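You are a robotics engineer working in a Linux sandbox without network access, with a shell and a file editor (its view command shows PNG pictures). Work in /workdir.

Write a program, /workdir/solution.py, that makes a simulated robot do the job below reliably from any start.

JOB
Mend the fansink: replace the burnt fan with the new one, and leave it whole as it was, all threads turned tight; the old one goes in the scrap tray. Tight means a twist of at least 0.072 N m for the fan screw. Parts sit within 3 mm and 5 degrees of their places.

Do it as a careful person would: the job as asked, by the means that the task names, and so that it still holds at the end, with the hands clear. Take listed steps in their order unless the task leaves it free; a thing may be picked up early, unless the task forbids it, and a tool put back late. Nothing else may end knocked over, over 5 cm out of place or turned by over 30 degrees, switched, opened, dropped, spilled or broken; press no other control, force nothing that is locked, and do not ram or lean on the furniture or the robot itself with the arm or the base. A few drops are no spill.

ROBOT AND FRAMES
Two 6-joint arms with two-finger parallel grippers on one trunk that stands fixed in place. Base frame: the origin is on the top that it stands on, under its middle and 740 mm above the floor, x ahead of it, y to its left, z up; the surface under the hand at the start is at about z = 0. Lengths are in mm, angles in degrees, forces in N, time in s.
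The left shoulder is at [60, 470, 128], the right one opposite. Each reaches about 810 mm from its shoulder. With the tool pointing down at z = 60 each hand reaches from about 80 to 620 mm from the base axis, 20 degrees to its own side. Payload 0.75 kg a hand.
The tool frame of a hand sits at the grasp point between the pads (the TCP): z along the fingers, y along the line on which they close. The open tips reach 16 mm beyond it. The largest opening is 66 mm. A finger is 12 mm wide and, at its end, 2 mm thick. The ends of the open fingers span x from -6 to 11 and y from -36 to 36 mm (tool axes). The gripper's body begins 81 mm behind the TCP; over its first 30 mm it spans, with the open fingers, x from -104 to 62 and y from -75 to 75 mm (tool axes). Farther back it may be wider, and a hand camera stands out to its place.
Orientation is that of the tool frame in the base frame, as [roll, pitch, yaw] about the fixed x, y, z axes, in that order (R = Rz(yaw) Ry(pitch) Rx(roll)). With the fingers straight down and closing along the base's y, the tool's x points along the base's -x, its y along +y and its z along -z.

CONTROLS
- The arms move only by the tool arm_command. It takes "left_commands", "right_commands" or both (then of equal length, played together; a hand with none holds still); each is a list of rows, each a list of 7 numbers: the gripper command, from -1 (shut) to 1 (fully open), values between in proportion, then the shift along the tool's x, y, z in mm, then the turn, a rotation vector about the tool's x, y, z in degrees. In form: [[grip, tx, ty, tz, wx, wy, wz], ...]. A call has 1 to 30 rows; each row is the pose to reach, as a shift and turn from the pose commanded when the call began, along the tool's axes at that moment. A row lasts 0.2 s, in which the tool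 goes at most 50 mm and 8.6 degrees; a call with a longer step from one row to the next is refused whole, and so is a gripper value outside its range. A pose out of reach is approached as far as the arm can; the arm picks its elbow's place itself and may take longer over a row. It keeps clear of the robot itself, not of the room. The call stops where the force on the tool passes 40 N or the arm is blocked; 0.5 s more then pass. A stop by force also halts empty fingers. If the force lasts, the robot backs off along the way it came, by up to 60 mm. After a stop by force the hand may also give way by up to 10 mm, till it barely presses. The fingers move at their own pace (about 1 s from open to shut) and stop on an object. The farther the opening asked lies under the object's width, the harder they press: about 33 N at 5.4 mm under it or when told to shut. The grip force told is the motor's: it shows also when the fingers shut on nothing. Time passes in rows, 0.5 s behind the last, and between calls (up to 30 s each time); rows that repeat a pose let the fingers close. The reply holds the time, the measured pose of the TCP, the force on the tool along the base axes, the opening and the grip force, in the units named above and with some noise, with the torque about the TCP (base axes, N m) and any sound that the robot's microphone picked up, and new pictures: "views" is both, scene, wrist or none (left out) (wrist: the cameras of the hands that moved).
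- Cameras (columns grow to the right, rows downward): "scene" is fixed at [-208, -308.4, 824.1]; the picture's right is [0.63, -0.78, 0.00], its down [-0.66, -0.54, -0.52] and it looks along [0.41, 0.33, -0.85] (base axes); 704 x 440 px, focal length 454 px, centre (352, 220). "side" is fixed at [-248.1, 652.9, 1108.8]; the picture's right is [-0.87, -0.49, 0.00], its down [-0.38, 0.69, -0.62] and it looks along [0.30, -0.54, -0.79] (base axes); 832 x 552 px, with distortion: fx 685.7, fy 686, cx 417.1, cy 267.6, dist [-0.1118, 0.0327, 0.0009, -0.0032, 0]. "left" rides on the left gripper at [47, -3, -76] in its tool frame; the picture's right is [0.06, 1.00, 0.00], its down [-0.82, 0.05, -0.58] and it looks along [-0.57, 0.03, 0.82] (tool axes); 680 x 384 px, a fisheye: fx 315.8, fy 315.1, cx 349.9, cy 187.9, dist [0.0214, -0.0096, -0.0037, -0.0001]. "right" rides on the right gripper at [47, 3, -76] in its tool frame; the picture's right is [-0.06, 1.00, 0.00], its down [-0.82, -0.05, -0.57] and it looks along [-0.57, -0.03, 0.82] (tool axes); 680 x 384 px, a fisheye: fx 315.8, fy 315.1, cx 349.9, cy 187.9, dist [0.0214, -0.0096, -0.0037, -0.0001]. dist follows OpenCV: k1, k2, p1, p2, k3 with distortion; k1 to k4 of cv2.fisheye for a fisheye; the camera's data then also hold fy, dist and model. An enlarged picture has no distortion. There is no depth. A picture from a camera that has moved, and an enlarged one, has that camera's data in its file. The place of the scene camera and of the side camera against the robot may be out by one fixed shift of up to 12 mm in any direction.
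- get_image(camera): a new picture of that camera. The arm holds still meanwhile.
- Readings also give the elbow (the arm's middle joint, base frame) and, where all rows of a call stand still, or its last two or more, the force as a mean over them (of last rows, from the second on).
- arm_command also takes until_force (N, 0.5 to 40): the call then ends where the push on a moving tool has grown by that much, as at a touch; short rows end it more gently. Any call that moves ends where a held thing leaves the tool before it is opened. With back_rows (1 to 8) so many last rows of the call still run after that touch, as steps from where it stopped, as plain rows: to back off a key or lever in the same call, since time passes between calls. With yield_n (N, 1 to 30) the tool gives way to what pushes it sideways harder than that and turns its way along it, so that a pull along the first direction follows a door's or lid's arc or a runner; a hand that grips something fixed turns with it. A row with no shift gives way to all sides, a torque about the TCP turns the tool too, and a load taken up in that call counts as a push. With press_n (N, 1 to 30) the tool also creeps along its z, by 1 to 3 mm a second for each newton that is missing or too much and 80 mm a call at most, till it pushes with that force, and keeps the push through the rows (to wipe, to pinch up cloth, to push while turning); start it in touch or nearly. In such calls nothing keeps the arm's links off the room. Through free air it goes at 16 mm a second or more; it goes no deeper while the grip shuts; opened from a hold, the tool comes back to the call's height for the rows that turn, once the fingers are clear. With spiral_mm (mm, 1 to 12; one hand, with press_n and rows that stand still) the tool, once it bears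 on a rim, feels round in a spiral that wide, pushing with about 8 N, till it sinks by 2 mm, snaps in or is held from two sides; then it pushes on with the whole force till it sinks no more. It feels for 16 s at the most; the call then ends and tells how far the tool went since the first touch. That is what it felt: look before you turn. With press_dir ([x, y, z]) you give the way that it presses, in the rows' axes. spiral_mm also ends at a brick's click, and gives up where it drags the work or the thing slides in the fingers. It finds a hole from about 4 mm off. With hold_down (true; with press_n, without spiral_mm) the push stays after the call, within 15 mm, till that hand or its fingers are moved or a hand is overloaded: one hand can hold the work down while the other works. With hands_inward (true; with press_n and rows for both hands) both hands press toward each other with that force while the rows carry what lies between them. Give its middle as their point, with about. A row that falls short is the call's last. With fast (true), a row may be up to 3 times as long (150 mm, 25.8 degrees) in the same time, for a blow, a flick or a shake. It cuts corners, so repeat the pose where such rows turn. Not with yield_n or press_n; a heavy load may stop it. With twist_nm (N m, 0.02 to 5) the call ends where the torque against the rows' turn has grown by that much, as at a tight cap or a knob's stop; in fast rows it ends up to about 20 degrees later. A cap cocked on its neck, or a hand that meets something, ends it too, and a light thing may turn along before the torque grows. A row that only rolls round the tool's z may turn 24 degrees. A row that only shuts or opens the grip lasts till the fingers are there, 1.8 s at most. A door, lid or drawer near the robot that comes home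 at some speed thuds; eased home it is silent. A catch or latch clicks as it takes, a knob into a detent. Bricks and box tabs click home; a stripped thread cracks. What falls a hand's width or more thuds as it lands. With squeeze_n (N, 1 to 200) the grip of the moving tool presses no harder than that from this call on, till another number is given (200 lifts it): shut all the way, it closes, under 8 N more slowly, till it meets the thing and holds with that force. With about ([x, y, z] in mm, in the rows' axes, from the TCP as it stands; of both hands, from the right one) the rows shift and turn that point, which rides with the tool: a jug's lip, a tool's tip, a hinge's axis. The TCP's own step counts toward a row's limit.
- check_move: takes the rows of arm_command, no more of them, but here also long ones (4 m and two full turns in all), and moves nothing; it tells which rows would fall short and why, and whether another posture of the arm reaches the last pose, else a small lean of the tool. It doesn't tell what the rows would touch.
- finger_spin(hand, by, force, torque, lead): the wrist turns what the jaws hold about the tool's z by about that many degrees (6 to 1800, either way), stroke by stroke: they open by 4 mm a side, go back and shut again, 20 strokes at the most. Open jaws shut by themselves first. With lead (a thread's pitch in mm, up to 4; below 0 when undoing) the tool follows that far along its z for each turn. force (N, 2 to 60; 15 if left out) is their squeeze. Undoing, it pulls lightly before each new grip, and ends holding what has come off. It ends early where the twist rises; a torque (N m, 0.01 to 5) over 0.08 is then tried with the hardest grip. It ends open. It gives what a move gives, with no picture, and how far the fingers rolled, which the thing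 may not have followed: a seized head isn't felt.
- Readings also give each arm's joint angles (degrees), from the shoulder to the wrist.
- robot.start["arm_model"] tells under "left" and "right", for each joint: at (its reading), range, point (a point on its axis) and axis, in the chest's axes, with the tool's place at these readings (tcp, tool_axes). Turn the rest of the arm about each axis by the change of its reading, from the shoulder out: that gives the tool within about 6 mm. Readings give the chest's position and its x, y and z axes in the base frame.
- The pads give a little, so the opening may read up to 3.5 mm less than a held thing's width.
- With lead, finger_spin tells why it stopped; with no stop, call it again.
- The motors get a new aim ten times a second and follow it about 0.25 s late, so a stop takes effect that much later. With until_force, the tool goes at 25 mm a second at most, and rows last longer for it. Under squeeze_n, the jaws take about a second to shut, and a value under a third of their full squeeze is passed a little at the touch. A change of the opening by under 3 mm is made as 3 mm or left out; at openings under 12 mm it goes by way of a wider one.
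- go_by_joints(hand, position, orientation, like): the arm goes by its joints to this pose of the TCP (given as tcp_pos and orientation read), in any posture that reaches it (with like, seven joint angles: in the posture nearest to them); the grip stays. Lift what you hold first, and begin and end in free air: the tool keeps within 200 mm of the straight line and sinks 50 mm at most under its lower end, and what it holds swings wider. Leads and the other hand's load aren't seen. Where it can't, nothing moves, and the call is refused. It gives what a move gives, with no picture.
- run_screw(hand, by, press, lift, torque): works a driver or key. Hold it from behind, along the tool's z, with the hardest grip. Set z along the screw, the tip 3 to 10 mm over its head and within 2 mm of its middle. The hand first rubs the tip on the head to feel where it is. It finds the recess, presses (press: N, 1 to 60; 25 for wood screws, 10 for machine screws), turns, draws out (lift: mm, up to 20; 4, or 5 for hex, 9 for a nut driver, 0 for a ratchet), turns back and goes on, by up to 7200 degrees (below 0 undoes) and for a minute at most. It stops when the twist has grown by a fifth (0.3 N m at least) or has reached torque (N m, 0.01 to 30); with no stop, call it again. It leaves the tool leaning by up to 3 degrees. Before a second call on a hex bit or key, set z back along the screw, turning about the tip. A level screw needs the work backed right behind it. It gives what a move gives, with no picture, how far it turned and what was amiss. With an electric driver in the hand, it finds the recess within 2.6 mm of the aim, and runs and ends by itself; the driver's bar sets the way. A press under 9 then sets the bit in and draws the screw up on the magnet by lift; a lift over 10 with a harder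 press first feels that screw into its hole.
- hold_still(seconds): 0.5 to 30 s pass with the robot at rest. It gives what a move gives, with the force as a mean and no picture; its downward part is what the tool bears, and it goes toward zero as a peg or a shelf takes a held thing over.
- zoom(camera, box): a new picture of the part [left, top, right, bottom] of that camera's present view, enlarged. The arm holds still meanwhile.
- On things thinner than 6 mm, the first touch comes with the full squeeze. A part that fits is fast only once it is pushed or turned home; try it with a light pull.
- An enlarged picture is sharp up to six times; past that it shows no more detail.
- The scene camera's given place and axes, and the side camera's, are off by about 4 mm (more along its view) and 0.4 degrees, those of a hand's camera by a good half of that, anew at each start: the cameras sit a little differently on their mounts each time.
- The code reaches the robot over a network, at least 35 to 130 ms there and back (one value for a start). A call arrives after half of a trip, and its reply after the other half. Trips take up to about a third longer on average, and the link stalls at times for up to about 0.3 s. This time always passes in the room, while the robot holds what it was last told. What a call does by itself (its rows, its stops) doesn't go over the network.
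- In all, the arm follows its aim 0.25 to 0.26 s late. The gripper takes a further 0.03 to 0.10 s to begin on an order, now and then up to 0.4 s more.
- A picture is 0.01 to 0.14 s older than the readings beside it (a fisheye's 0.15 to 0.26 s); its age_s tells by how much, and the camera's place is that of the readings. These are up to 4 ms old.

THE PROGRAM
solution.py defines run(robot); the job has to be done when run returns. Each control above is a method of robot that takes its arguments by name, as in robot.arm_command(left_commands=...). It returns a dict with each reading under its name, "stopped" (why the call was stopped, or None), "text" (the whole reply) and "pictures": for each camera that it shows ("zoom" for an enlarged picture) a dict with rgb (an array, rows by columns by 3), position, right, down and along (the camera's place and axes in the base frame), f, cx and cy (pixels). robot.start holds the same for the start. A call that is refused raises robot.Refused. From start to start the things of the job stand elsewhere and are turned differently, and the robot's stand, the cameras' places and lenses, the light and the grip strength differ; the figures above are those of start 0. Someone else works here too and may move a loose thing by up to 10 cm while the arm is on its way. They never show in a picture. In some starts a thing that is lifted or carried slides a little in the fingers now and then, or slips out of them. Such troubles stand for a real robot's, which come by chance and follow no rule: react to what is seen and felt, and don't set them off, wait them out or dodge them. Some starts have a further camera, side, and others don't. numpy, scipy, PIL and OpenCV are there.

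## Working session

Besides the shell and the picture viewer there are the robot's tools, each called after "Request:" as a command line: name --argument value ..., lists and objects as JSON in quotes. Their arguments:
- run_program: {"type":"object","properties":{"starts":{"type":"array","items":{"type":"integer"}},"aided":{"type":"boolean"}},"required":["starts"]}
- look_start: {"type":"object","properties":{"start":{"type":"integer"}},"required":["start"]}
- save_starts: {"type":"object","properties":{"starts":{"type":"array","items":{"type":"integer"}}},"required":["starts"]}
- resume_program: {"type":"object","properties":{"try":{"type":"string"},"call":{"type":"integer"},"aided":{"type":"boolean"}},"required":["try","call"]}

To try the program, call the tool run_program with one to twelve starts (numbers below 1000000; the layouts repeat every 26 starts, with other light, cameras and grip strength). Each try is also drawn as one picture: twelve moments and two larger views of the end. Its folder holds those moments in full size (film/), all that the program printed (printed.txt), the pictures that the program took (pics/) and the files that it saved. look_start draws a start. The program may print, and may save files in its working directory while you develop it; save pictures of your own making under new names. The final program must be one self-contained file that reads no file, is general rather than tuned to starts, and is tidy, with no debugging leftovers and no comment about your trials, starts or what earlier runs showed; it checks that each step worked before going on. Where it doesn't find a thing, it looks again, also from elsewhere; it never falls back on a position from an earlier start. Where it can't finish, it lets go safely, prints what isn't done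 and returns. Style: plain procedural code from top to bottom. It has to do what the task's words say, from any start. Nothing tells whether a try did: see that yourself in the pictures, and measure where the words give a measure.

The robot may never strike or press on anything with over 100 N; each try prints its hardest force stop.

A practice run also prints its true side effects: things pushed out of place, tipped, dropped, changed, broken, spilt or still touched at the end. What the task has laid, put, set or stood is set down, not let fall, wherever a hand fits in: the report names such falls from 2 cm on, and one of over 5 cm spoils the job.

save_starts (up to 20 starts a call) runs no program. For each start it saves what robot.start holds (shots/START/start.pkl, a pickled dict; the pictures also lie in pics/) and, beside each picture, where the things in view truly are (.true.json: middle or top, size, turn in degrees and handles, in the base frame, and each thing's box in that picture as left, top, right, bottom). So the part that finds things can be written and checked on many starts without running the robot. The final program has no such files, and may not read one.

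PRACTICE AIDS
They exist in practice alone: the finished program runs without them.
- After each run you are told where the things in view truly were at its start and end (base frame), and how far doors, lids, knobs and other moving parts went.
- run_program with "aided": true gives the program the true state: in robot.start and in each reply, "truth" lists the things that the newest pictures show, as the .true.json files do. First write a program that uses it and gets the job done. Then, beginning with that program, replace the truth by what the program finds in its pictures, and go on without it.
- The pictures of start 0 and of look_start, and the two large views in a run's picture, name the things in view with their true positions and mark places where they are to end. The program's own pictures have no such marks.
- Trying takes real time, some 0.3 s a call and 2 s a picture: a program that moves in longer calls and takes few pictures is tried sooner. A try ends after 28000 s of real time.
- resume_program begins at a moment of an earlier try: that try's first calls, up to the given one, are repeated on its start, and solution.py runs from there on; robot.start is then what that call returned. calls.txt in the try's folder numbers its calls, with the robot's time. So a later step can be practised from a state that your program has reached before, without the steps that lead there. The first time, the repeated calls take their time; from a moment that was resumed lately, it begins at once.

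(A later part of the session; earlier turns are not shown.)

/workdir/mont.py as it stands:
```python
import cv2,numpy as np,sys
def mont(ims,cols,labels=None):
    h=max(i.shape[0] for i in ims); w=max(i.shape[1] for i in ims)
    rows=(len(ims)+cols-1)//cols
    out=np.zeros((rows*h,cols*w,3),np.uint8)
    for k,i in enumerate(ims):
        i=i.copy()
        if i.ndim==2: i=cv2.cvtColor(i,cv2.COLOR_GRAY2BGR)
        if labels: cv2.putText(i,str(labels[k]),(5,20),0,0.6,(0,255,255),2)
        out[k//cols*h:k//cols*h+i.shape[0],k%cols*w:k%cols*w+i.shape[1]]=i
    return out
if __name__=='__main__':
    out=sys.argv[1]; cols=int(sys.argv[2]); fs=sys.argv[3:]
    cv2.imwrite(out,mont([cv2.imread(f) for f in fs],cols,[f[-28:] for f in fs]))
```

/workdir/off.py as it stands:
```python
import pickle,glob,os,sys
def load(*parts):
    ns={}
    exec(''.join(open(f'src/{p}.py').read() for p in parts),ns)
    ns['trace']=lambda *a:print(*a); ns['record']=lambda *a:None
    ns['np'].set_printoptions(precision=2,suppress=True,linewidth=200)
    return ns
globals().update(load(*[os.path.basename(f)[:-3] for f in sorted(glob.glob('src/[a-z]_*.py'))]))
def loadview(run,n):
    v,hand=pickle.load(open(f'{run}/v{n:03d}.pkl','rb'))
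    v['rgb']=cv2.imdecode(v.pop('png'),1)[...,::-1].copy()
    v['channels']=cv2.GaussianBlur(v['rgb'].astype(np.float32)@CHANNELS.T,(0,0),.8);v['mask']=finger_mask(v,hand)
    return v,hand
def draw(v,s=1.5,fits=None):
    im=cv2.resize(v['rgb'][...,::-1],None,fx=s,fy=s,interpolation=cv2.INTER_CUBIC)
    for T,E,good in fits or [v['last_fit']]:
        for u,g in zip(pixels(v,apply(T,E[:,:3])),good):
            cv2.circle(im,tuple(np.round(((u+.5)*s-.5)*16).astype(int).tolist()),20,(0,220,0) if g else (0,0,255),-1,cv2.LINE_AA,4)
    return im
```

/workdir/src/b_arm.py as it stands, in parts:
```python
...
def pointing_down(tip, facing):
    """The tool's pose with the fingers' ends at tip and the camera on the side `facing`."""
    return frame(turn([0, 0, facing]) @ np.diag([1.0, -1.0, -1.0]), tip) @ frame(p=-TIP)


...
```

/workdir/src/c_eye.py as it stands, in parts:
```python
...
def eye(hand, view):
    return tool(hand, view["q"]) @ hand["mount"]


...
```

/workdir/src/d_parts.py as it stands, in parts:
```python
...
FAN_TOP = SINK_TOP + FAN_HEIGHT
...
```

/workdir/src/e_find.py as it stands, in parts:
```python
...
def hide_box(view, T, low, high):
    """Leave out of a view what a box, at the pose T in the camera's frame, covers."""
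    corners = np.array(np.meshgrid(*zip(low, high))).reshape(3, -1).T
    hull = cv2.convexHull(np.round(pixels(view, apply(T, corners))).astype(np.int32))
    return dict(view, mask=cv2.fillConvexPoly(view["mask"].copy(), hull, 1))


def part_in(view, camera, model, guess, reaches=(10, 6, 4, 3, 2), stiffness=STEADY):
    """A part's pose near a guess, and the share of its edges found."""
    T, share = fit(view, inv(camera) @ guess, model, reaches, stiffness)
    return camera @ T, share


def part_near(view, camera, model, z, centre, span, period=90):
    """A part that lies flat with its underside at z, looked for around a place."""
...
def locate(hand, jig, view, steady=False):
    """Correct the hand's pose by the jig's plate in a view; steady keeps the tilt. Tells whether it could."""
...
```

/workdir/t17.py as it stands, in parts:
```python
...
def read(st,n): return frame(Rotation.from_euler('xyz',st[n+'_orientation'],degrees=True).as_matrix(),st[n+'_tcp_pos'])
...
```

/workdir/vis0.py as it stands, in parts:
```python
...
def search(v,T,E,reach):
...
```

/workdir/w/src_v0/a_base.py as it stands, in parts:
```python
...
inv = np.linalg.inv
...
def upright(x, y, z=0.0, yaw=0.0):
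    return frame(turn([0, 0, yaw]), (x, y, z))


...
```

Request:
run_program --starts '[0,1,2,3,4,6]' --aided true

```text
start 0: the program ran to its end; ended at 424 s after 346 calls; force stops 0; side effects: none; picture: runs/019_start0/film.png
truly, at the start (base frame, mm): server heat sink middle [110.0, -50.0, 39.0], turned -90.0 degrees; new fan middle [69.0, -186.0, 13.0], turned -91.0 degrees; finger guard middle [110.0, -50.0, 66.0], turned -90.0 degrees; fan screw middle [85.0, -26.0, 54.0], turned -90.0 degrees; fan screw middle [134.0, -75.0, 54.0], turned -90.0 degrees; burnt fan middle [110.0, -50.0, 51.0], turned -90.0 degrees; scrap tray top [139.0, 225.0, 4.0], turned -114.0 degrees; fansink leaflet middle [378.0, 196.0, 133.0], turned -91.0 degrees; cold plate leaflet middle [347.0, -264.0, 133.0], turned 93.0 degrees; scrap tray middle [139.0, 225.0, 18.0], turned -114.0 degrees; hose fitting middle [615.0, 174.0, 23.0], turned 90.0 degrees; hex driver middle [602.0, 290.0, 69.0], turned 90.0 degrees; short cross screwdriver middle [-10.0, -283.0, 69.0], turned -90.0 degrees; copper base plate middle [580.0, -210.0, 9.0], turned 90.0 degrees; skived fin insert middle [695.0, 0.0, 7.0], turned 90.0 degrees; socket screw middle [695.0, 165.0, 18.0], turned 90.0 degrees
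truly, at the end (base frame, mm): server heat sink middle [110.0, -50.0, 39.0], turned -90.0 degrees; new fan middle [110.0, -50.0, 51.0], turned -91.0 degrees; finger guard middle [109.0, -50.0, 67.0], turned -90.0 degrees; fan screw middle [85.0, -25.0, 57.0], turned 144.0 degrees; fan screw middle [134.0, -74.0, 57.0], turned 144.0 degrees; burnt fan middle [137.0, 227.0, 17.0], turned -89.0 degrees; scrap tray top [139.0, 225.0, 4.0], turned -114.0 degrees; short cross screwdriver middle [-10.0, -283.0, 69.0], turned -90.0 degrees; cold plate leaflet middle [347.0, -264.0, 133.0], turned 93.0 degrees; scrap tray middle [139.0, 225.0, 18.0], turned -114.0 degrees; fansink leaflet middle [378.0, 196.0, 133.0], turned -91.0 degrees
Stopped: the guard does not sit on the new fan. Not done: put the guard back, tighten the screws.

start 1: the program ran to its end; ended at 410 s after 362 calls; force stops 0; side effects: none; picture: runs/019_start1/film.png
truly, at the start (base frame, mm): server heat sink middle [110.0, -50.0, 39.0], turned -90.0 degrees; new fan middle [99.0, -233.0, 13.0], turned 16.0 degrees; finger guard middle [110.0, -50.0, 66.0], turned -90.0 degrees; fan screw middle [134.0, -75.0, 54.0], turned -90.0 degrees; burnt fan middle [110.0, -50.0, 51.0], turned -90.0 degrees; scrap tray top [104.0, 216.0, 4.0], turned -53.0 degrees; fansink leaflet middle [363.0, 201.0, 133.0], turned -97.0 degrees; cold plate leaflet middle [346.0, -258.0, 133.0], turned 90.0 degrees; dust cap middle [535.0, 121.0, 10.0], turned 90.0 degrees; dust cap middle [535.0, 179.0, 10.0], turned 90.0 degrees; scrap tray middle [104.0, 216.0, 18.0], turned -53.0 degrees; short cross screwdriver middle [-10.0, -283.0, 69.0], turned -90.0 degrees; manifold block middle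 [580.0, -355.0, 8.0], turned 90.0 degrees; copper base plate middle [580.0, -210.0, 9.0], turned 90.0 degrees; skived fin insert middle [695.0, 0.0, 7.0], turned 90.0 degrees; skived fin insert middle [695.0, -75.0, 7.0], turned 90.0 degrees
truly, at the end (base frame, mm): server heat sink middle [110.0, -50.0, 39.0], turned -90.0 degrees; new fan middle [109.0, -50.0, 51.0], turned 0.0 degrees; finger guard middle [109.0, -50.0, 67.0], turned -90.0 degrees; fan screw middle [85.0, -25.0, 57.0], turned 144.0 degrees; fan screw middle [134.0, -74.0, 57.0], turned 144.0 degrees; burnt fan middle [103.0, 219.0, 17.0], turned -90.0 degrees; scrap tray top [104.0, 216.0, 4.0], turned -53.0 degrees; short cross screwdriver middle [-10.0, -283.0, 69.0], turned -90.0 degrees; scrap tray middle [104.0, 216.0, 18.0], turned -53.0 degrees; cold plate leaflet middle [346.0, -258.0, 133.0], turned 90.0 degrees; fansink leaflet middle [363.0, 201.0, 133.0], turned -97.0 degrees
Stopped: the guard does not sit on the new fan. Not done: put the guard back, tighten the screws.

start 2: the program ran to its end; ended at 445 s after 363 calls; force stops 0; side effects: none; picture: runs/019_start2/film.png
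truly, at the start (base frame, mm): server heat sink middle [110.0, 0.0, 39.0], turned -90.0 degrees; new fan middle [107.0, -288.0, 13.0], turned -47.0 degrees; finger guard middle [110.0, 0.0, 66.0], turned -90.0 degrees; fan screw middle [134.0, -25.0, 54.0], turned -90.0 degrees; burnt fan middle [110.0, 0.0, 51.0], turned -90.0 degrees; scrap tray top [96.0, 246.0, 4.0], turned -92.0 degrees; cold plate leaflet middle [336.0, -210.0, 133.0], turned 90.0 degrees; fansink leaflet middle [339.0, 281.0, 133.0], turned -75.0 degrees; scrap tray middle [96.0, 246.0, 18.0], turned -92.0 degrees; hose fitting middle [615.0, 176.0, 23.0], turned 90.0 degrees; hose fitting middle [615.0, 224.0, 23.0], turned 90.0 degrees; short cross screwdriver middle [-10.0, -233.0, 69.0], turned -90.0 degrees; copper base plate middle [580.0, -160.0, 9.0], turned 90.0 degrees; manifold block middle [580.0, -305.0, 8.0], turned 90.0 degrees; skived fin insert middle [695.0, 50.0, 7.0], turned 90.0 degrees; skived fin insert middle [695.0, -25.0, 7.0], turned 90.0 degrees
truly, at the end (base frame, mm): server heat sink middle [110.0, 0.0, 39.0], turned -90.0 degrees; new fan middle [105.0, -289.0, 13.0], turned -42.0 degrees; finger guard middle [93.0, 249.0, 33.0], turned -90.0 degrees; fan screw middle [69.0, 272.0, 24.0], turned 150.0 degrees; fan screw middle [118.0, 223.0, 24.0], turned 149.0 degrees; burnt fan middle [93.0, 249.0, 17.0], turned -90.0 degrees; scrap tray top [96.0, 246.0, 4.0], turned -92.0 degrees; scrap tray middle [96.0, 246.0, 18.0], turned -92.0 degrees; short cross screwdriver middle [-10.0, -233.0, 69.0], turned -90.0 degrees; fansink leaflet middle [339.0, 281.0, 133.0], turned -75.0 degrees; cold plate leaflet middle [336.0, -210.0, 133.0], turned 90.0 degrees
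Stopped: the new fan does not get onto the heat sink. Not done: fit the new fan, put the guard back, tighten the screws.

start 3: the program ran to its end; ended at 426 s after 360 calls; force stops 0; side effects: none; picture: runs/019_start3/film.png
truly, at the start (base frame, mm): server heat sink middle [110.0, 0.0, 39.0], turned -90.0 degrees; new fan middle [150.0, -161.0, 13.0], turned 67.0 degrees; finger guard middle [110.0, 0.0, 66.0], turned -90.0 degrees; fan screw middle [86.0, 24.0, 54.0], turned -90.0 degrees; fan screw middle [134.0, -25.0, 54.0], turned -90.0 degrees; burnt fan middle [110.0, 0.0, 51.0], turned -90.0 degrees; scrap tray top [25.0, 174.0, 4.0], turned -74.0 degrees; cold plate leaflet middle [336.0, -210.0, 133.0], turned 90.0 degrees; fansink leaflet middle [290.0, 296.0, 133.0], turned -93.0 degrees; dust cap middle [535.0, 171.0, 10.0], turned 90.0 degrees; dust cap middle [535.0, 229.0, 10.0], turned 90.0 degrees; hose fitting middle [615.0, 176.0, 23.0], turned 90.0 degrees; hex driver middle [602.0, 340.0, 69.0], turned 90.0 degrees; hose fitting middle [615.0, 224.0, 23.0], turned 90.0 degrees; copper base plate middle [580.0, -160.0, 9.0], turned 90.0 degrees; socket screw middle [695.0, 155.0, 18.0], turned 90.0 degrees
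truly, at the end (base frame, mm): server heat sink middle [110.0, 0.0, 39.0], turned -90.0 degrees; new fan middle [110.0, -1.0, 51.0], turned 90.0 degrees; finger guard middle [110.0, -1.0, 67.0], turned -90.0 degrees; fan screw middle [85.0, 24.0, 57.0], turned 157.0 degrees; fan screw middle [134.0, -25.0, 57.0], turned 149.0 degrees; burnt fan middle [25.0, 178.0, 17.0], turned -90.0 degrees; scrap tray top [25.0, 174.0, 4.0], turned -74.0 degrees; short cross screwdriver middle [-10.0, -233.0, 69.0], turned -90.0 degrees; scrap tray middle [25.0, 174.0, 18.0], turned -74.0 degrees; cold plate leaflet middle [336.0, -210.0, 133.0], turned 90.0 degrees; fansink leaflet middle [290.0, 296.0, 133.0], turned -93.0 degrees
Stopped: the guard does not sit on the new fan. Not done: put the guard back, tighten the screws.

start 4: the program ran to its end; ended at 314 s after 221 calls; force stops 0; side effects: fc burnt is still touched; fc guard is still touched; picture: runs/019_start4/film.png
truly, at the start (base frame, mm): server heat sink middle [110.0, 0.0, 39.0], turned -90.0 degrees; new fan middle [127.0, -157.0, 13.0], turned 129.0 degrees; finger guard middle [110.0, 0.0, 66.0], turned -90.0 degrees; burnt fan middle [110.0, 0.0, 51.0], turned -90.0 degrees; scrap tray top [81.0, 203.0, 4.0], turned -89.0 degrees; fansink leaflet middle [340.0, 294.0, 133.0], turned -74.0 degrees; cold plate leaflet middle [336.0, -210.0, 133.0], turned 90.0 degrees; dust cap middle [535.0, 171.0, 10.0], turned 90.0 degrees; dust cap middle [535.0, 229.0, 10.0], turned 90.0 degrees; manifold block middle [580.0, -305.0, 8.0], turned 90.0 degrees; scrap tray middle [81.0, 203.0, 18.0], turned -89.0 degrees; hex driver middle [601.0, 341.0, 69.0], turned 90.0 degrees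; copper base plate middle [580.0, -160.0, 9.0], turned 90.0 degrees
truly, at the end (base frame, mm): server heat sink middle [110.0, 0.0, 39.0], turned -90.0 degrees; new fan middle [127.0, -157.0, 13.0], turned 129.0 degrees; finger guard middle [123.0, 217.0, 315.0], turned -91.0 degrees; fan screw middle [100.0, 242.0, 303.0], turned 127.0 degrees; fan screw middle [147.0, 192.0, 301.0], turned 155.0 degrees; burnt fan middle [123.0, 217.0, 299.0], turned -91.0 degrees; scrap tray top [81.0, 203.0, 4.0], turned -89.0 degrees; short cross screwdriver middle [-10.0, -233.0, 69.0], turned -90.0 degrees; cold plate leaflet middle [336.0, -210.0, 133.0], turned 90.0 degrees; scrap tray middle [81.0, 203.0, 18.0], turned -89.0 degrees; fansink leaflet middle [340.0, 294.0, 133.0], turned -74.0 degrees
Stopped: the scrap tray is not where it was seen. Not done: put the burnt fan in the scrap tray, fit the new fan, put the guard back, tighten the screws.

start 6: the program ran to its end; ended at 469 s after 386 calls; force stops 0; side effects: none; picture: runs/019_start6/film.png
truly, at the start (base frame, mm): server heat sink middle [110.0, 0.0, 39.0], turned -90.0 degrees; new fan middle [99.0, -296.0, 13.0], turned 6.0 degrees; finger guard middle [110.0, 0.0, 66.0], turned -90.0 degrees; burnt fan middle [110.0, 0.0, 51.0], turned -90.0 degrees; scrap tray top [54.0, 206.0, 4.0], turned -81.0 degrees; cold plate leaflet middle [336.0, -210.0, 133.0], turned 90.0 degrees; dust cap middle [535.0, 171.0, 10.0], turned 90.0 degrees; fansink leaflet middle [330.0, 289.0, 133.0], turned -101.0 degrees; dust cap middle [535.0, 229.0, 10.0], turned 90.0 degrees; hose fitting middle [615.0, 176.0, 23.0], turned 90.0 degrees; hose fitting middle [615.0, 224.0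, 23.0], turned 90.0 degrees; copper base plate middle [580.0, -160.0, 9.0], turned 90.0 degrees; manifold block middle [580.0, -305.0, 8.0], turned 90.0 degrees; hex driver middle [602.0, 340.0, 69.0], turned 90.0 degrees; skived fin insert middle [695.0, 50.0, 7.0], turned 90.0 degrees; socket screw middle [695.0, 185.0, 18.0], turned 90.0 degrees
truly, at the end (base frame, mm): server heat sink middle [110.0, 0.0, 39.0], turned -90.0 degrees; new fan middle [110.0, 0.0, 51.0], turned 0.0 degrees; finger guard middle [110.0, 0.0, 67.0], turned -90.0 degrees; fan screw middle [85.0, 25.0, 57.0], turned 158.0 degrees; fan screw middle [134.0, -24.0, 57.0], turned 161.0 degrees; burnt fan middle [54.0, 208.0, 17.0], turned -90.0 degrees; scrap tray top [54.0, 206.0, 4.0], turned -81.0 degrees; short cross screwdriver middle [-10.0, -233.0, 69.0], turned -90.0 degrees; scrap tray middle [54.0, 206.0, 18.0], turned -81.0 degrees; cold plate leaflet middle [336.0, -210.0, 133.0], turned 90.0 degrees; fansink leaflet middle [330.0, 289.0, 133.0], turned -101.0 degrees
Stopped: the guard does not sit on the new fan. Not done: put the guard back, tighten the screws.
```

```bash
cd /workdir; cat > lg.py <<'EOF'
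import sys,re
run=sys.argv[1]; a=sys.argv[2] if len(sys.argv)>2 else ''; b=sys.argv[3] if len(sys.argv)>3 else None
skip=sys.argv[4].split(',') if len(sys.argv)>4 else []
L=open(f'runs/{run}/log.txt').read().split('\n'); on=not a; n=0; last=''
for l in L:
    if a and a in l: on=True
    if not on: continue
    if l.startswith('  settle'):
        n+=1; last=re.search(r'\[.*?\]',l).group(0); continue
    if any(l.startswith(s) for s in skip): continue
    l=re.sub(r' +',' ',l).replace('[ ','[').replace(' ]',']').replace("'",'').replace('tip in jig','tij')
    if l.startswith('look'): l=' '.join(l.split()[:4]) if '-v' not in skip else l
    print((f'<{n} {re.sub(" +"," ",last)}> ' if n else '')+l[:230],end=' ' if l.startswith('look') else '\n'); n=0
    if b and b in l: break
EOF
python3 lg.py 019_start0 "" "SAVE s1" | cut -c1-170 | head -48
```

```text
look 1 t 4.9 mount left 0.99 [47.2 -3.43 -74.22] [0.06 -0.81 1.82 -0.1 0.04 0.03]
look 2 t 8.3 mount right 1.0 [47.74 3.1 -79.6] [0.54 -0.53 -2.61 0.09 -0. -0.13]
survey 0.9 [115.4 -39.82 8.57]
look 3 t 13.1 mount right 1.0 [47.74 3.18 -79.86] [0.55 -0.45 -2.87 0.13 -0. -0.14]
jig 1.0 [107.64 -41.42 0.3]
on jig guard_edges 0.67 [-0.16 -0.09 -0.03 0. -0. -0.07]
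corners [222.91 236.4 95.92 94.34]
look 4 t 19.4 locate 1.0 [-1.44 -0.05 0.26 -0.27 -0.28 0.08] tij [23.99 -25.72 82.45]
guard 0.77 [-0.35 -0.17 62.9] [0. -0. 0.03]
<10 [ 0.31 -0.15 -0.63]> look 5 t 27.3 head out -0.22 believed 0.0
stroke -32.0 True miss [0.07 -0.06 -0.32] w 7.4 33.0 [(screw, 85, -26, 54, -90, 0), (screw, 134, -75, 54, -58, 0)]
look 6 t 31.8 head out -0.22 believed 0.06
alike 0.4
stroke -165.6 True miss [-0.2 -0.49 -0.68] w 7.4 32.9 [(screw, 86, -26, 54, -90, 0), (screw, 135, -74, 54, 107, 0)]
stroke -165.6 True miss [-0.13 -0.28 -1.22] w 7.8 33.3 [(screw, 86, -26, 54, -90, 0), (screw, 135, -75, 55, -89, 0)]
<2 [-0.45 -0.08 0.25]> stroke -165.6 True miss [-0.29 0.1 0.75] w 7.8 33.3 [(screw, 86, -26, 54, -90, 0), (screw, 135, -75, 55, 75, 0)]
<5 [0.26 0.86 0.09]> stroke -165.6 True miss [-0.36 0.1 -0.09] w 7.7 32.5 [(screw, 86, -26, 54, -90, 0), (screw, 135, -75, 55, -120, 0)]
<3 [-0.38 -0.64 -0.11]> stroke -165.6 True miss [-0.22 0.29 -0.53] w 7.8 33.1 [(screw, 86, -25, 54, -90, 0), (screw, 135, -74, 56, 45, 0)]
stroke -165.6 True miss [-0.11 -0.37 -1.16] w 7.4 32.4 [(screw, 86, -25, 54, -90, 0), (screw, 134, -75, 56, -152, 0)]
<4 [ 0. -0.27 -0.49]> stroke -165.6 True miss [0.17 -0.22 -0.49] w 7.8 32.9 [(screw, 86, -26, 54, -90, 0), (screw, 134, -75, 57, 13, 0)]
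stroke -165.6 True miss [0.13 0.83 -0.65] w 7.8 32.5 [(screw, 86, -26, 54, -90, 0), (screw, 134, -75, 57, 176, 0)]
stroke -165.6 True miss [0.07 0.07 -0.78] w 7.8 32.9 [(screw, 86, -26, 54, -90, 0), (screw, 134, -75, 57, -21, 1)]
stroke -165.6 True miss [0.33 0.68 -0.71] w 7.8 32.6 [(screw, 86, -26, 54, -90, 0), (screw, 134, -75, 57, 142, 2)]
look 7 t 97.8 locate 1.0 [-0.07 -0.03 -0.11 -0. -0. -0.02] tij [23.78 -26.03 72.7]
guard 0.71 [-0.35 -0.5 62.88] [0. -0. -0.27]
look 8 t 97.8 head out 3.68 believed 2.8
look 9 t 108.5 locate 0.99 [-0.24 -0.43 -0.19 0.43 0.06 -0.01] tij [-22.97 23.74 81.71]
guard 0.72 [-0.56 -0.63 62.98] [0. -0. -0.22]
<9 [ 0.12 0.42 -0.21]> look 10 t 115.7 head out -0.38 believed 0.0
stroke -32.0 True miss [0.61 0.18 -0.4] w 7.5 33.1 [(screw, 85, -26, 54, -62, 0), (screw, 134, -75, 57, 142, 0)]
look 11 t 121.6 head out -1.07 believed 0.06
alike 0.42
stroke -165.6 True miss [0.38 0.56 -0.66] w 7.4 32.7 [(screw, 85, -25, 54, 103, 0), (screw, 134, -75, 57, 141, 0)]
stroke -165.6 True miss [0.22 -0.42 -0.88] w 7.8 33.3 [(screw, 85, -25, 55, -92, 0), (screw, 134, -74, 57, 142, 0)]
stroke -165.6 True miss [0. 0.09 -1.02] w 7.4 33.3 [(screw, 86, -25, 55, 72, 0), (screw, 135, -74, 57, 142, 0)]
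<3 [-0.02 -0.04 -0.55]> stroke -165.6 True miss [0.29 -0.08 -0.55] w 7.4 33.5 [(screw, 86, -25, 55, -123, 0), (screw, 135, -74, 57, 142, 0)]
stroke -165.6 True miss [0.18 -0.23 -0.78] w 7.5 33.1 [(screw, 86, -25, 56, 41, 0), (screw, 135, -74, 57, 142, 0)]
stroke -165.6 True miss [0.09 0.04 -0.81] w 7.4 33.1 [(screw, 86, -25, 56, -155, 0), (screw, 135, -74, 57, 143, 0)]
<4 [ 0.08 -0.06 -0.45]> stroke -165.6 True miss [0.08 -0.62 -0.94] w 7.5 33.0 [(screw, 86, -25, 57, 8, 0), (screw, 135, -74, 57, 143, 0)]
stroke -165.6 True miss [-0.13 -0.16 -0.17] w 7.8 33.0 [(screw, 86, -25, 57, 172, 0), (screw, 135, -74, 57, 143, 0)]
<4 [-0.37 0.42 0.18]> stroke -165.6 True miss [0.07 -0.57 -0.21] w 7.7 32.8 [(screw, 86, -26, 57, -22, 1), (screw, 135, -75, 57, 143, 0)]
<4 [ 0.26 -0.03 -0.13]> stroke -165.6 True miss [0.29 0.24 -0.14] w 7.8 33.3 [(screw, 85, -25, 57, 143, 1), (screw, 135, -75, 57, 143, 0)]
look 12 t 202.1 locate 1.0 [0.15 0.13 -0.07 -0. -0. -0.15] tij [-25.44 23.72 72.46]
guard 0.62 [-0.71 -0.21 63.03] [0. -0. 0.14]
look 13 t 202.1 head out 2.65 believed 2.8
SAVE s1.pkl t 212.2
```

```bash
cd /workdir && python3 lg.py 019_start0 "SAVE s1" | cut -c1-210; for s in 1 3 6; do python3 lg.py 019_start$s "SAVE s3" | tail -6 | cut -c1-200; done
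```

```text
SAVE s1.pkl t 212.2
look 14 t 213.0 seek scrap tray 0.88 [171.89 233.09 5.13] 66.29
look 15 t 218.8 mount left 0.96 [47.19 -3.46 -74.57] [0.05 -0.85 1.47 -0.09 0.08 0.01]
locate 0.97 [-8.06 11.92 5.37 -1.71 4.51 -0.58] tij [-1.38 39.1 129.02]
look 16 t 221.5 mount left 1.0 [47.18 -3.53 -74.49] [0.03 -0.92 1.55 -0.13 0.07 -0.01]
locate 1.0 [1.58 -0.59 1.13 0.18 0.78 -0.1] tij [1.09 -0.5 94.3]
on jig guard_edges 0.71 [-0.23 0.33 -0.23 -0. 0. 0.25]
look 17 t 225.2 take 0.77 [-0.01 0. -0.17 -0. -0.01 -0.03]
<12 [-0.08 -0.41 -1.45]> look 18 t 236.8 load 0.68 [-0.14 0.19 -0.16 0.13 0. -0.04] [(w fan, 69, -186, 13, -91, 0), (guard, 110, -50, 67, -90, 0), (screw, 86, -26, 57, 141, 0), (screw, 135, -75, 57, 143, 0), (t
<14 [0.28 0.15 2.62]> look 19 t 250.2 load 0.63 [-0.08 0. -0.03 -0. 0.07 -0.01] [(w fan, 69, -186, 13, -91, 0), (guard, 110, -50, 110, -90, 1), (screw, 86, -26, 98, 141, 1), (screw, 135, -75, 97, 143, 1), (t fa
fins 0.0
look 20 t 254.8 load 0.62 [0.07 0.05 -0.1 0.23 0.09 0.1] [(w fan, 69, -186, 13, -91, 0), (guard, 177, 222, 106, -90, 2), (screw, 152, 246, 93, 142, 2), (screw, 202, 197, 95, 144, 2), (t fan, 177, 222, 90, -90, 
tray 0.47 [-35.22 2.05 -1.21 0. -0. -2.75]
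look 21 t 259.0 seek scrap tray 1.0 [133.43 232.96 0.15] 64.07
look 22 t 264.1 load 0.61 [-0.06 -0.02 0.06 -0.02 -0.04 -0.04] [(w fan, 69, -186, 13, -91, 0), (guard, 140, 220, 103, -88, 0), (screw, 115, 244, 91, 143, 0), (screw, 166, 196, 91, 145, 0), (t fan, 140, 220, 87,
tray 0.66 [1.5 2.62 -0.95 -0.01 0. 0.11]
look 23 t 267.7 load 0.6 [-0. -0.03 0.03 -0.02 -0.07 0.01] [(w fan, 69, -186, 13, -91, 0), (guard, 139, 223, 43, -89, 0), (screw, 114, 247, 30, 143, 0), (screw, 164, 199, 30, 145, 0), (t fan, 139, 223, 27, -89,
<6 [ 1.41 -1.96 -0.98]> set down [1.47 -2.12 0.02 0.37 0.15 0.22] [0.3 -2.3 11.1]
<6 [-0.02 0.77 5.17]> SAVE s2.pkl t 283.7
look 24 t 287.0 locate 1.0 [0.32 -0.3 0.37 -0.12 0.14 0.09] tij [2.69 -0.94 91.31]
look 25 t 293.4 seek new fan 0.89 [66.21 -176.37 4.78] 87.4
look 26 t 298.1 fan 0.99 [64.46 -176.61 1.39]
look 27 t 302.2 take 0.98 [-0.11 -0.38 -0.55 0. -0. 0.06]
<15 [-0.11 0.73 -0.72]> look 28 t 315.6 load 0.93 [-0.33 -0.83 0.04 -0.35 -0.02 0.01] [(w fan, 69, -186, 13, -92, 0), (guard, 137, 227, 33, -89, 0), (screw, 112, 252, 24, 143, 0), (screw, 162, 204, 24, 145, 0),
look 29 t 320.9 load 0.88 [0.01 -0. 0.06 -0.01 0.11 0.01] [(w fan, 108, -51, 88, -90, 1), (guard, 137, 227, 33, -89, 0), (screw, 112, 252, 24, 143, 0), (screw, 162, 204, 24, 145, 0), (t fan, 137, 227, 17, -89, 
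locate 1.0 [-0.1 0.03 -0.14 -0. 0. -0.] tij [-0.6 -0.6 89.29]
<7 [-0.16 0.1 -0.54]> look 30 t 327.3 load 0.88 [-0. 0.02 -0. -0.02 -0. -0.] [(w fan, 110, -50, 85, -90, 0), (guard, 137, 227, 33, -89, 0), (screw, 112, 252, 24, 143, 0), (screw, 162, 204, 24, 145, 0), (t fan, 
<9 [-0.4 -0.36 -1.91]> entered True [-0.4 -0.36 -28.41 -0.5 0.17 0.11] [0.4 -0.6 4.]
<19 [-0.07 -0.27 -0.49]> look 31 t 349.0 load 0.84 [0.1 0.03 -0.1 -0.06 0.12 -0.] [(w fan, 110, -50, 51, -90, 1), (guard, 137, 227, 33, -89, 0), (screw, 112, 252, 24, 143, 0), (screw, 162, 204, 24, 145, 0), (t 
home [0.02 -0.29 -0.59 -0.87 -0.03 0.33] [-0.21 -0.52 4.07]
<6 [-0.25 -0.54 -0.27]> look 32 t 357.9 mount right 0.99 [47.75 3.14 -79.81] [0.55 -0.49 -2.82 0.1 -0.02 -0.14]
locate 1.0 [0.03 0.13 0.02 -0.08 0.05 0.08] tij [1.18 -0.05 95.25]
on jig fan_edges 0.92 [-0.22 0.39 0.67 0. 0.01 -0.42]
SAVE s3.pkl t 363.6
look 33 t 365.8 guard 0.89 [133.12 237.23 27.6]
look 34 t 369.6 take 0.83 [0.09 0.55 0.11 -0. -0.01 0.01]
<8 [-0.17 -0.4 -0.21]> look 35 t 377.7 load 0.76 [-0.42 0.52 -0.18 0.12 -0.16 0.22] [(w fan, 110, -50, 51, -90, 0), (guard, 137, 227, 33, -89, 0), (screw, 112, 252, 24, 143, 0), (screw, 162, 204, 24, 145, 0), (
<11 [-0.51 1.2 0.87]> look 36 t 391.1 load 0.66 [-0.09 0.01 0.09 -0.01 0. -0.03] [(w fan, 110, -50, 51, -90, 0), (guard, 111, -49, 102, -90, 1), (screw, 86, -24, 89, 143, 1), (screw, 135, -73, 89, 143, 1), (t f
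locate 1.0 [0.33 0.15 -0.16 0. -0.01 0.02] tij [2.26 1.22 99.84]
<6 [-0.08 0.5 -0.44]> look 37 t 396.8 load 0.63 [-0.02 -0.01 0.02 -0.07 -0. 0.01] [(w fan, 110, -50, 51, -90, 0), (guard, 110, -50, 102, -91, 1), (screw, 85, -26, 90, 143, 1), (screw, 134, -75, 90, 143, 1), (t 
<9 [-0.53 -0.5 0.43]> entered True [-0.53 -0.5 -28.07 -0.84 -0.08 -0.08] [-0.3 -2.6 1.6]
<15 [-0.07 -0.04 -0.02]> look 38 t 415.4 load 0.51 [0.05 -0. -0.14 0.03 0.03 -0.] [(w fan, 110, -50, 51, -91, 0), (guard, 110, -50, 67, -90, 0), (screw, 85, -25, 57, 144, 0), (screw, 134, -74, 57, 144, 0), (t f
home [0.01 -0.15 0.11 -0.21 -0.15 -0.14] [0.43 -4.18 3.08]
<4 [ 0.39 -0.41 2.59]> look 39 t 423.1 mount left 0.99 [47.18 -3.5 -74.48] [0.04 -0.88 1.56 -0.11 0.07 0.]
locate 1.0 [-0.01 -0.29 -0.28 0.13 0.05 0.01] tij [-0.25 -1.85 104.75]
on jig guard_over_white 0.38 [-1.55 1.14 1.31 0. 0. -0.32]
TROUBLE the guard does not sit on the new fan

home [-0.12 -0.25 -0. -0.4 0.02 0.09] [0.82 -3.22 6.14]
<3 [ 0.3 -0.53 4.3 ]> look 37 t 408.9 mount left 1.0 [45.58 -1.85 -73.73] [-0.89 1.24 2.01 -0.01 0.1 0.1]
locate 1.0 [-0.15 0.01 0.03 -0. -0.04 0.03] tij [-0.97 -0.07 108.12]
on jig guard_over_white 0.46 [-1.86 0.21 2.05 -0. 0.01 0.05]
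TROUBLE the guard does not sit on the new fan

home [0.53 0.12 -0.67 0.51 0.06 -0.1] [-0.3 -3.08 4.45]
<3 [-0.39 -1.71 5.05]> look 38 t 424.6 mount left 1.0 [48.24 -2.27 -78.52] [1.12 0.89 -2.64 0.13 -0.04 -0.27]
locate 1.0 [0.43 0.26 -0.32 -0.07 0.04 -0.02] tij [1.74 1.15 104.79]
on jig guard_over_white 0.47 [-1. 0.13 2.42 -0. 0.01 0.08]
TROUBLE the guard does not sit on the new fan

home [-0.02 -0.43 -0.08 0.28 0.07 0.05] [0.1 -1.85 3.81]
<3 [-0.01 -0.82 4.53]> look 39 t 468.2 mount left 0.99 [46.84 -5.86 -77.34] [0.18 -3.05 -1.49 0.05 0.05 -0.19]
locate 1.0 [-0.19 0.3 -0.2 0.02 -0.01 0.02] tij [-1.93 -0.04 105.53]
on jig guard_over_white 0.45 [-1.35 1.26 2.3 0. 0.01 -0.03]
TROUBLE the guard does not sit on the new fan
```

```bash
cd /workdir && python3 lg.py 019_start2 "SAVE s2" | cut -c1-150 | head -22; grep -A40 "^take" runs/019_start2/log.txt | sed -n '/SAVE s2/,$p' | head -0; sed -n '/SAVE s2/,$p' runs/019_start2/log.txt | grep -m1 -A26 "^take" | cut -c1-120;  python3 lg.py 019_start4 "SAVE s1" | cut -c1-150
```

```text
SAVE s2.pkl t 276.4
look 22 t 279.6 locate 1.0 [-0.3 -0.34 -0.09 0.07 -0.1 -0.01] tij [1.79 1.41 93.01]
look 23 t 285.8 seek new fan 0.93 [91.38 -290.96 2.28] 39.91
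look 24 t 291.1 fan 1.0 [91.77 -294. -0.82]
look 25 t 295.0 take 0.98 [-0.52 -0.37 0.52 0.01 -0.01 -0.03]
<22 [-0.4 -0.74 -1.5 ]> LOST the fingers missed a part
look 26 t 319.6 mount right 1.0 [49.25 1.52 -79.49] [1.44 -1.52 -3.09 -0.07 0.06 0.31]
locate 1.0 [-0.27 0.41 0.02 -0.12 -0.07 -0.02] tij [-1.56 0.56 91.85]
on jig fan_edges 0.28 [-1.14 0.52 0.52 -0. -0. -0.01]
look 27 t 325.3 seek new fan 0.86 [91.41 -291.23 2.57] 39.91
look 28 t 330.4 fan 0.99 [91.76 -293.65 -0.61]
look 29 t 334.3 take 0.93 [-0.33 0.01 -0.01 -0. -0. 0.05]
<22 [ 0.42 1.03 -0.18]> look 30 t 352.8 load 0.91 [0.38 -0.53 -0.15 -0.06 -0. -0.03] [(w fan, 108, -289, 13, -47, 0), (guard, 93, 249, 33, -90, 0), (s
NOTE t 356.7 right tip [91.55 -294.88 94.92] w 0.0 stopped in row 8 (right hand): the held thing left the tool; the commanded pose is now the measured
LOST a part slipped out of the fingers
look 31 t 362.2 locate 1.0 [0.09 -0.74 -0.1 0.18 0.07 0.02] tij [1.31 1.45 96.28]
on jig fan_edges 0.37 [-1.58 0.13 1.05 -0. -0. 0.02]
look 32 t 368.6 seek new fan 0.96 [89.19 -290.65 3.18] 44.31
look 33 t 374.1 fan 0.99 [89.22 -294.4 -0.45]
look 34 t 378.0 take 0.99 [-0.13 -0.35 -0.08 0.01 -0.01 0.06]
<22 [ 0.62 0.9 -0.23]> LOST the fingers missed a part
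look 35 t 402.8 mount right 1.0 [49.18 1.5 -79.31] [1.37 -1.54 -2.92 -0.07 0.05 0.31]
take 0.98 [-0.52 -0.37  0.52  0.01 -0.01 -0.03]
  settle right -1 [-1.97 -2.02 -4.6 ] [-0.19  0.14 -0.13] [ 0.3   0.7   0.4   0.08 -0.34  0.07]
  settle right 0 [-1.26 -0.4  -2.31] [-0.14  0.05  0.36] [ 0.21  0.34  0.26  0.25 -0.16 -0.07]
  settle right 1 [-0.63  0.27 -1.41] [-0.14  0.04  0.25] [ 0.21  0.49  0.33  0.16 -0.38 -0.12]
  settle right -6 [ -0.63   0.27 -19.41] [-0.14  0.04  0.25] [ 0.21  0.49  0.33  0.16 -0.38 -0.12]
  settle right -5 [ -0.53  -0.44 -18.43] [-0.49  0.15  0.14] [ 0.16  0.56  0.37  0.1  -0.33 -0.11]
  settle right -4 [ -0.18  -0.66 -16.44] [-0.49  0.13 -0.08] [ 0.06  0.48  0.39  0.07 -0.27 -0.03]
  settle right -3 [ -0.01   0.18 -14.17] [-0.69  0.21 -0.1 ] [ 0.    0.57  0.19  0.01 -0.13  0.14]
  settle right -2 [  0.26   0.75 -12.18] [-0.84  0.22 -0.12] [ 0.03  0.67  0.24 -0.02 -0.26  0.21]
  settle right -1 [  0.29   1.05 -10.31] [-1.11  0.38 -0.04] [-0.06  0.69  0.19  0.06 -0.22  0.03]
  settle right 0 [ 0.06  0.77 -7.93] [-1.12  0.36 -0.06] [ 0.06  0.5   0.33  0.01 -0.27  0.12]
  settle right 1 [ 0.1   0.16 -5.86] [-1.46  0.46 -0.09] [ 0.    0.67  0.23  0.05 -0.1   0.05]
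  settle right 2 [ 0.17  0.57 -3.87] [-1.47  0.44 -0.1 ] [ 0.01  0.63  0.28 -0.03 -0.24  0.18]
  settle right 3 [ 0.21  1.08 -3.08] [-1.47  0.44 -0.11] [ 0.05  0.7   0.34 -0.   -0.38  0.2 ]
  settle right 4 [ 0.43  0.56 -1.01] [-1.75  0.59 -0.04] [-0.02  0.68  0.21  0.12 -0.11 -0.05]
  settle right 5 [ 0.46  0.46 -0.81] [-1.82  0.53 -0.04] [-0.03  0.76 -0.2  -0.12 -0.03  0.07]
  settle right 6 [ 0.05  0.49 -0.51] [-1.74  0.59 -0.14] [-0.05  0.66 -0.22 -0.03  0.19  0.13]
  settle right 7 [ 0.05  0.49 -0.51] [-1.74  0.59 -0.14] [-0.    0.73 -0.25  0.06  0.26  0.1 ]
  settle right 8 [ 0.05  0.49 -0.51] [-1.74  0.59 -0.14] [-0.    0.73 -0.25  0.06  0.26  0.1 ]
  settle right 9 [0.22 1.73 0.4 ] [-1.34  0.4   0.26] [ 0.07  0.57 -0.26  0.01  0.21  0.01]
  settle right 10 [0.61 1.94 0.3 ] [-1.2   0.38  0.17] [ 0.07  0.6  -0.23  0.07  0.19 -0.24]
  settle right 11 [-0.28 -0.61 -1.39] [-1.47  0.42 -0.13] [ 0.12  0.6  -0.14 -0.1   0.02  0.09]
  settle right 12 [-0.4  -0.74 -1.5 ] [-1.55  0.51  0.27] [-0.02  0.77  0.19  0.1   0.07 -0.14]
LOST the fingers missed a part
look 26 t 319.6 right tip [104.16  -4.62  91.83] facing -179.56 w 65.6
mount right 1.0 [ 49.25   1.52 -79.49] [ 1.44 -1.52 -3.09 -0.07  0.06  0.31]
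locate 1.0 [-0.27  0.41  0.02 -0.12 -0.07 -0.02] tip in jig [-1.56  0.56 91.85]
SAVE s1.pkl t 234.7
look 15 t 235.6 seek scrap tray 0.99 [68.53 199.01 4.47] 89.59
look 16 t 241.2 mount left 0.97 [44.75 -2.05 -75.55] [-2.32 0.73 0.07 -0.02 -0.05 0.08]
locate 1.0 [0.29 9.59 0.31 0.64 -1.4 2.45] tij [12.81 36.78 123.72]
look 17 t 244.0 mount left 0.94 [44.74 -2.07 -75.54] [-2.33 0.71 0.08 -0.02 -0.05 0.07]
locate 1.0 [-0.26 -0.1 0.27 0.01 -0.08 -0.02] tij [-1.75 1.58 90.09]
on jig guard_edges 0.83 [-0.73 0.08 -0.15 0. -0.01 -0.08]
look 18 t 247.7 take 0.73 [-0.17 -0.04 0.06 0. -0. -0.02]
<15 [-0.07 0.38 -1.71]> look 19 t 261.8 load 0.65 [-0.37 0.38 0.18 0.1 -0.03 -0.17] [(w fan, 127, -157, 13, 129, 0), (guard, 109, 0, 67, -90, 0), (scr
<14 [0.06 0.23 1.96]> look 20 t 275.1 load 0.62 [0.02 -0.01 0.04 -0.04 -0.05 -0.26] [(w fan, 127, -157, 13, 129, 0), (guard, 110, -1, 111, -90, 1), (s
fins 0.0
look 21 t 278.8 load 0.59 [0. 0.02 0.01 0.06 -0.03 0.03] [(w fan, 127, -157, 13, 129, 0), (guard, 74, 190, 107, -90, 1), (screw, 50, 214, 94, 129, 1),
tray 0.58 [5.99 11.72 -0.34 0. -0. 3.17]
look 22 t 283.1 seek scrap tray 0.99 [74.32 209.78 2.02] 92.62
look 23 t 288.5 load 0.62 [0. -0.02 0.02 -0.06 0.01 -0.04] [(w fan, 127, -157, 13, 129, 0), (guard, 81, 202, 103, -91, 0), (screw, 57, 226, 90, 127, 0
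tray 0.53 [0.03 6.52 -1.49 0. -0. 0.18]
look 24 t 293.0 seek scrap tray 1.0 [74.35 209.98 1.89] 92.76
look 25 t 298.1 load 0.61 [-0.01 0. 0.04 -0.02 -0. -0.01] [(w fan, 127, -157, 13, 129, 0), (guard, 80, 201, 104, -91, 0), (screw, 57, 226, 92, 127, 0)
tray 0.53 [0.01 6.48 -1.64 0. -0. 0.01]
look 26 t 302.6 seek scrap tray 0.99 [74.52 209.68 1.98] 92.63
look 27 t 308.4 load 0.61 [-0. -0.01 0.03 -0.01 0. 0.02] [(w fan, 127, -157, 13, 129, 0), (guard, 81, 201, 105, -91, 0), (screw, 58, 226, 92, 127, 0),
tray 0.54 [-0.22 6.79 -1.71 0. -0. 0.16]
look 28 t 312.9 seek scrap tray 0.99 [74.56 209.8 2.35] 92.75
TROUBLE the scrap tray is not where it was seen
```

```bash
cd /workdir && cat > t27.py <<'EOF'
from off import *
import mont
ims=[]
for run,n in (('runs/019_start0',39),('runs/019_start6',39)):
    v,h=loadview(run,n); jig=pickle.load(open(run+'/s1.pkl','rb'))[2]
    locate(h,jig,v); G,s=part_in(v,eye(h,v),guard_over_white,jig@upright(0,0,FAN_TOP),(2,),(1e5,)*6); print(s)
    ims.append(draw(v,3)[720:1520,650:1450])
for run,n,c in (('runs/019_start4',23,(74.3,209.8)),('runs/019_start0',22,(133,233))):
    v,h=loadview(run,n)
    held=inv(pointing_down((0,0,0),180))@upright(-2,0,12)
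    m=hide_box(v,inv(h['mount'])@held,(-33,-33,-26),(33,33,11))
    T,s=part_near(m,eye(h,v),tray_edges,0,c,40,180); print(s,T[:3,3]); part_in(m,eye(h,v),tray_edges,T,(2,))
    ims.append(cv2.resize(draw(m,1.5),(800,800)))
cv2.imwrite('w/a.png',np.vstack([np.hstack(ims[:2]),np.hstack(ims[2:])]))
EOF
python3 t27.py
```

```text
locate 1.0 [-0.   -0.31 -0.29  0.12  0.05  0.01] tip in jig [ -0.24  -1.86 104.74]
0.14634146341463414
locate 1.0 [-0.18  0.29 -0.22  0.03 -0.    0.03] tip in jig [ -1.92  -0.05 105.51]
0.2601626016260163
0.5611510791366906 [ 74.36 216.3   -1.49]
0.7021276595744681 [134.71 235.37  -1.54]
```

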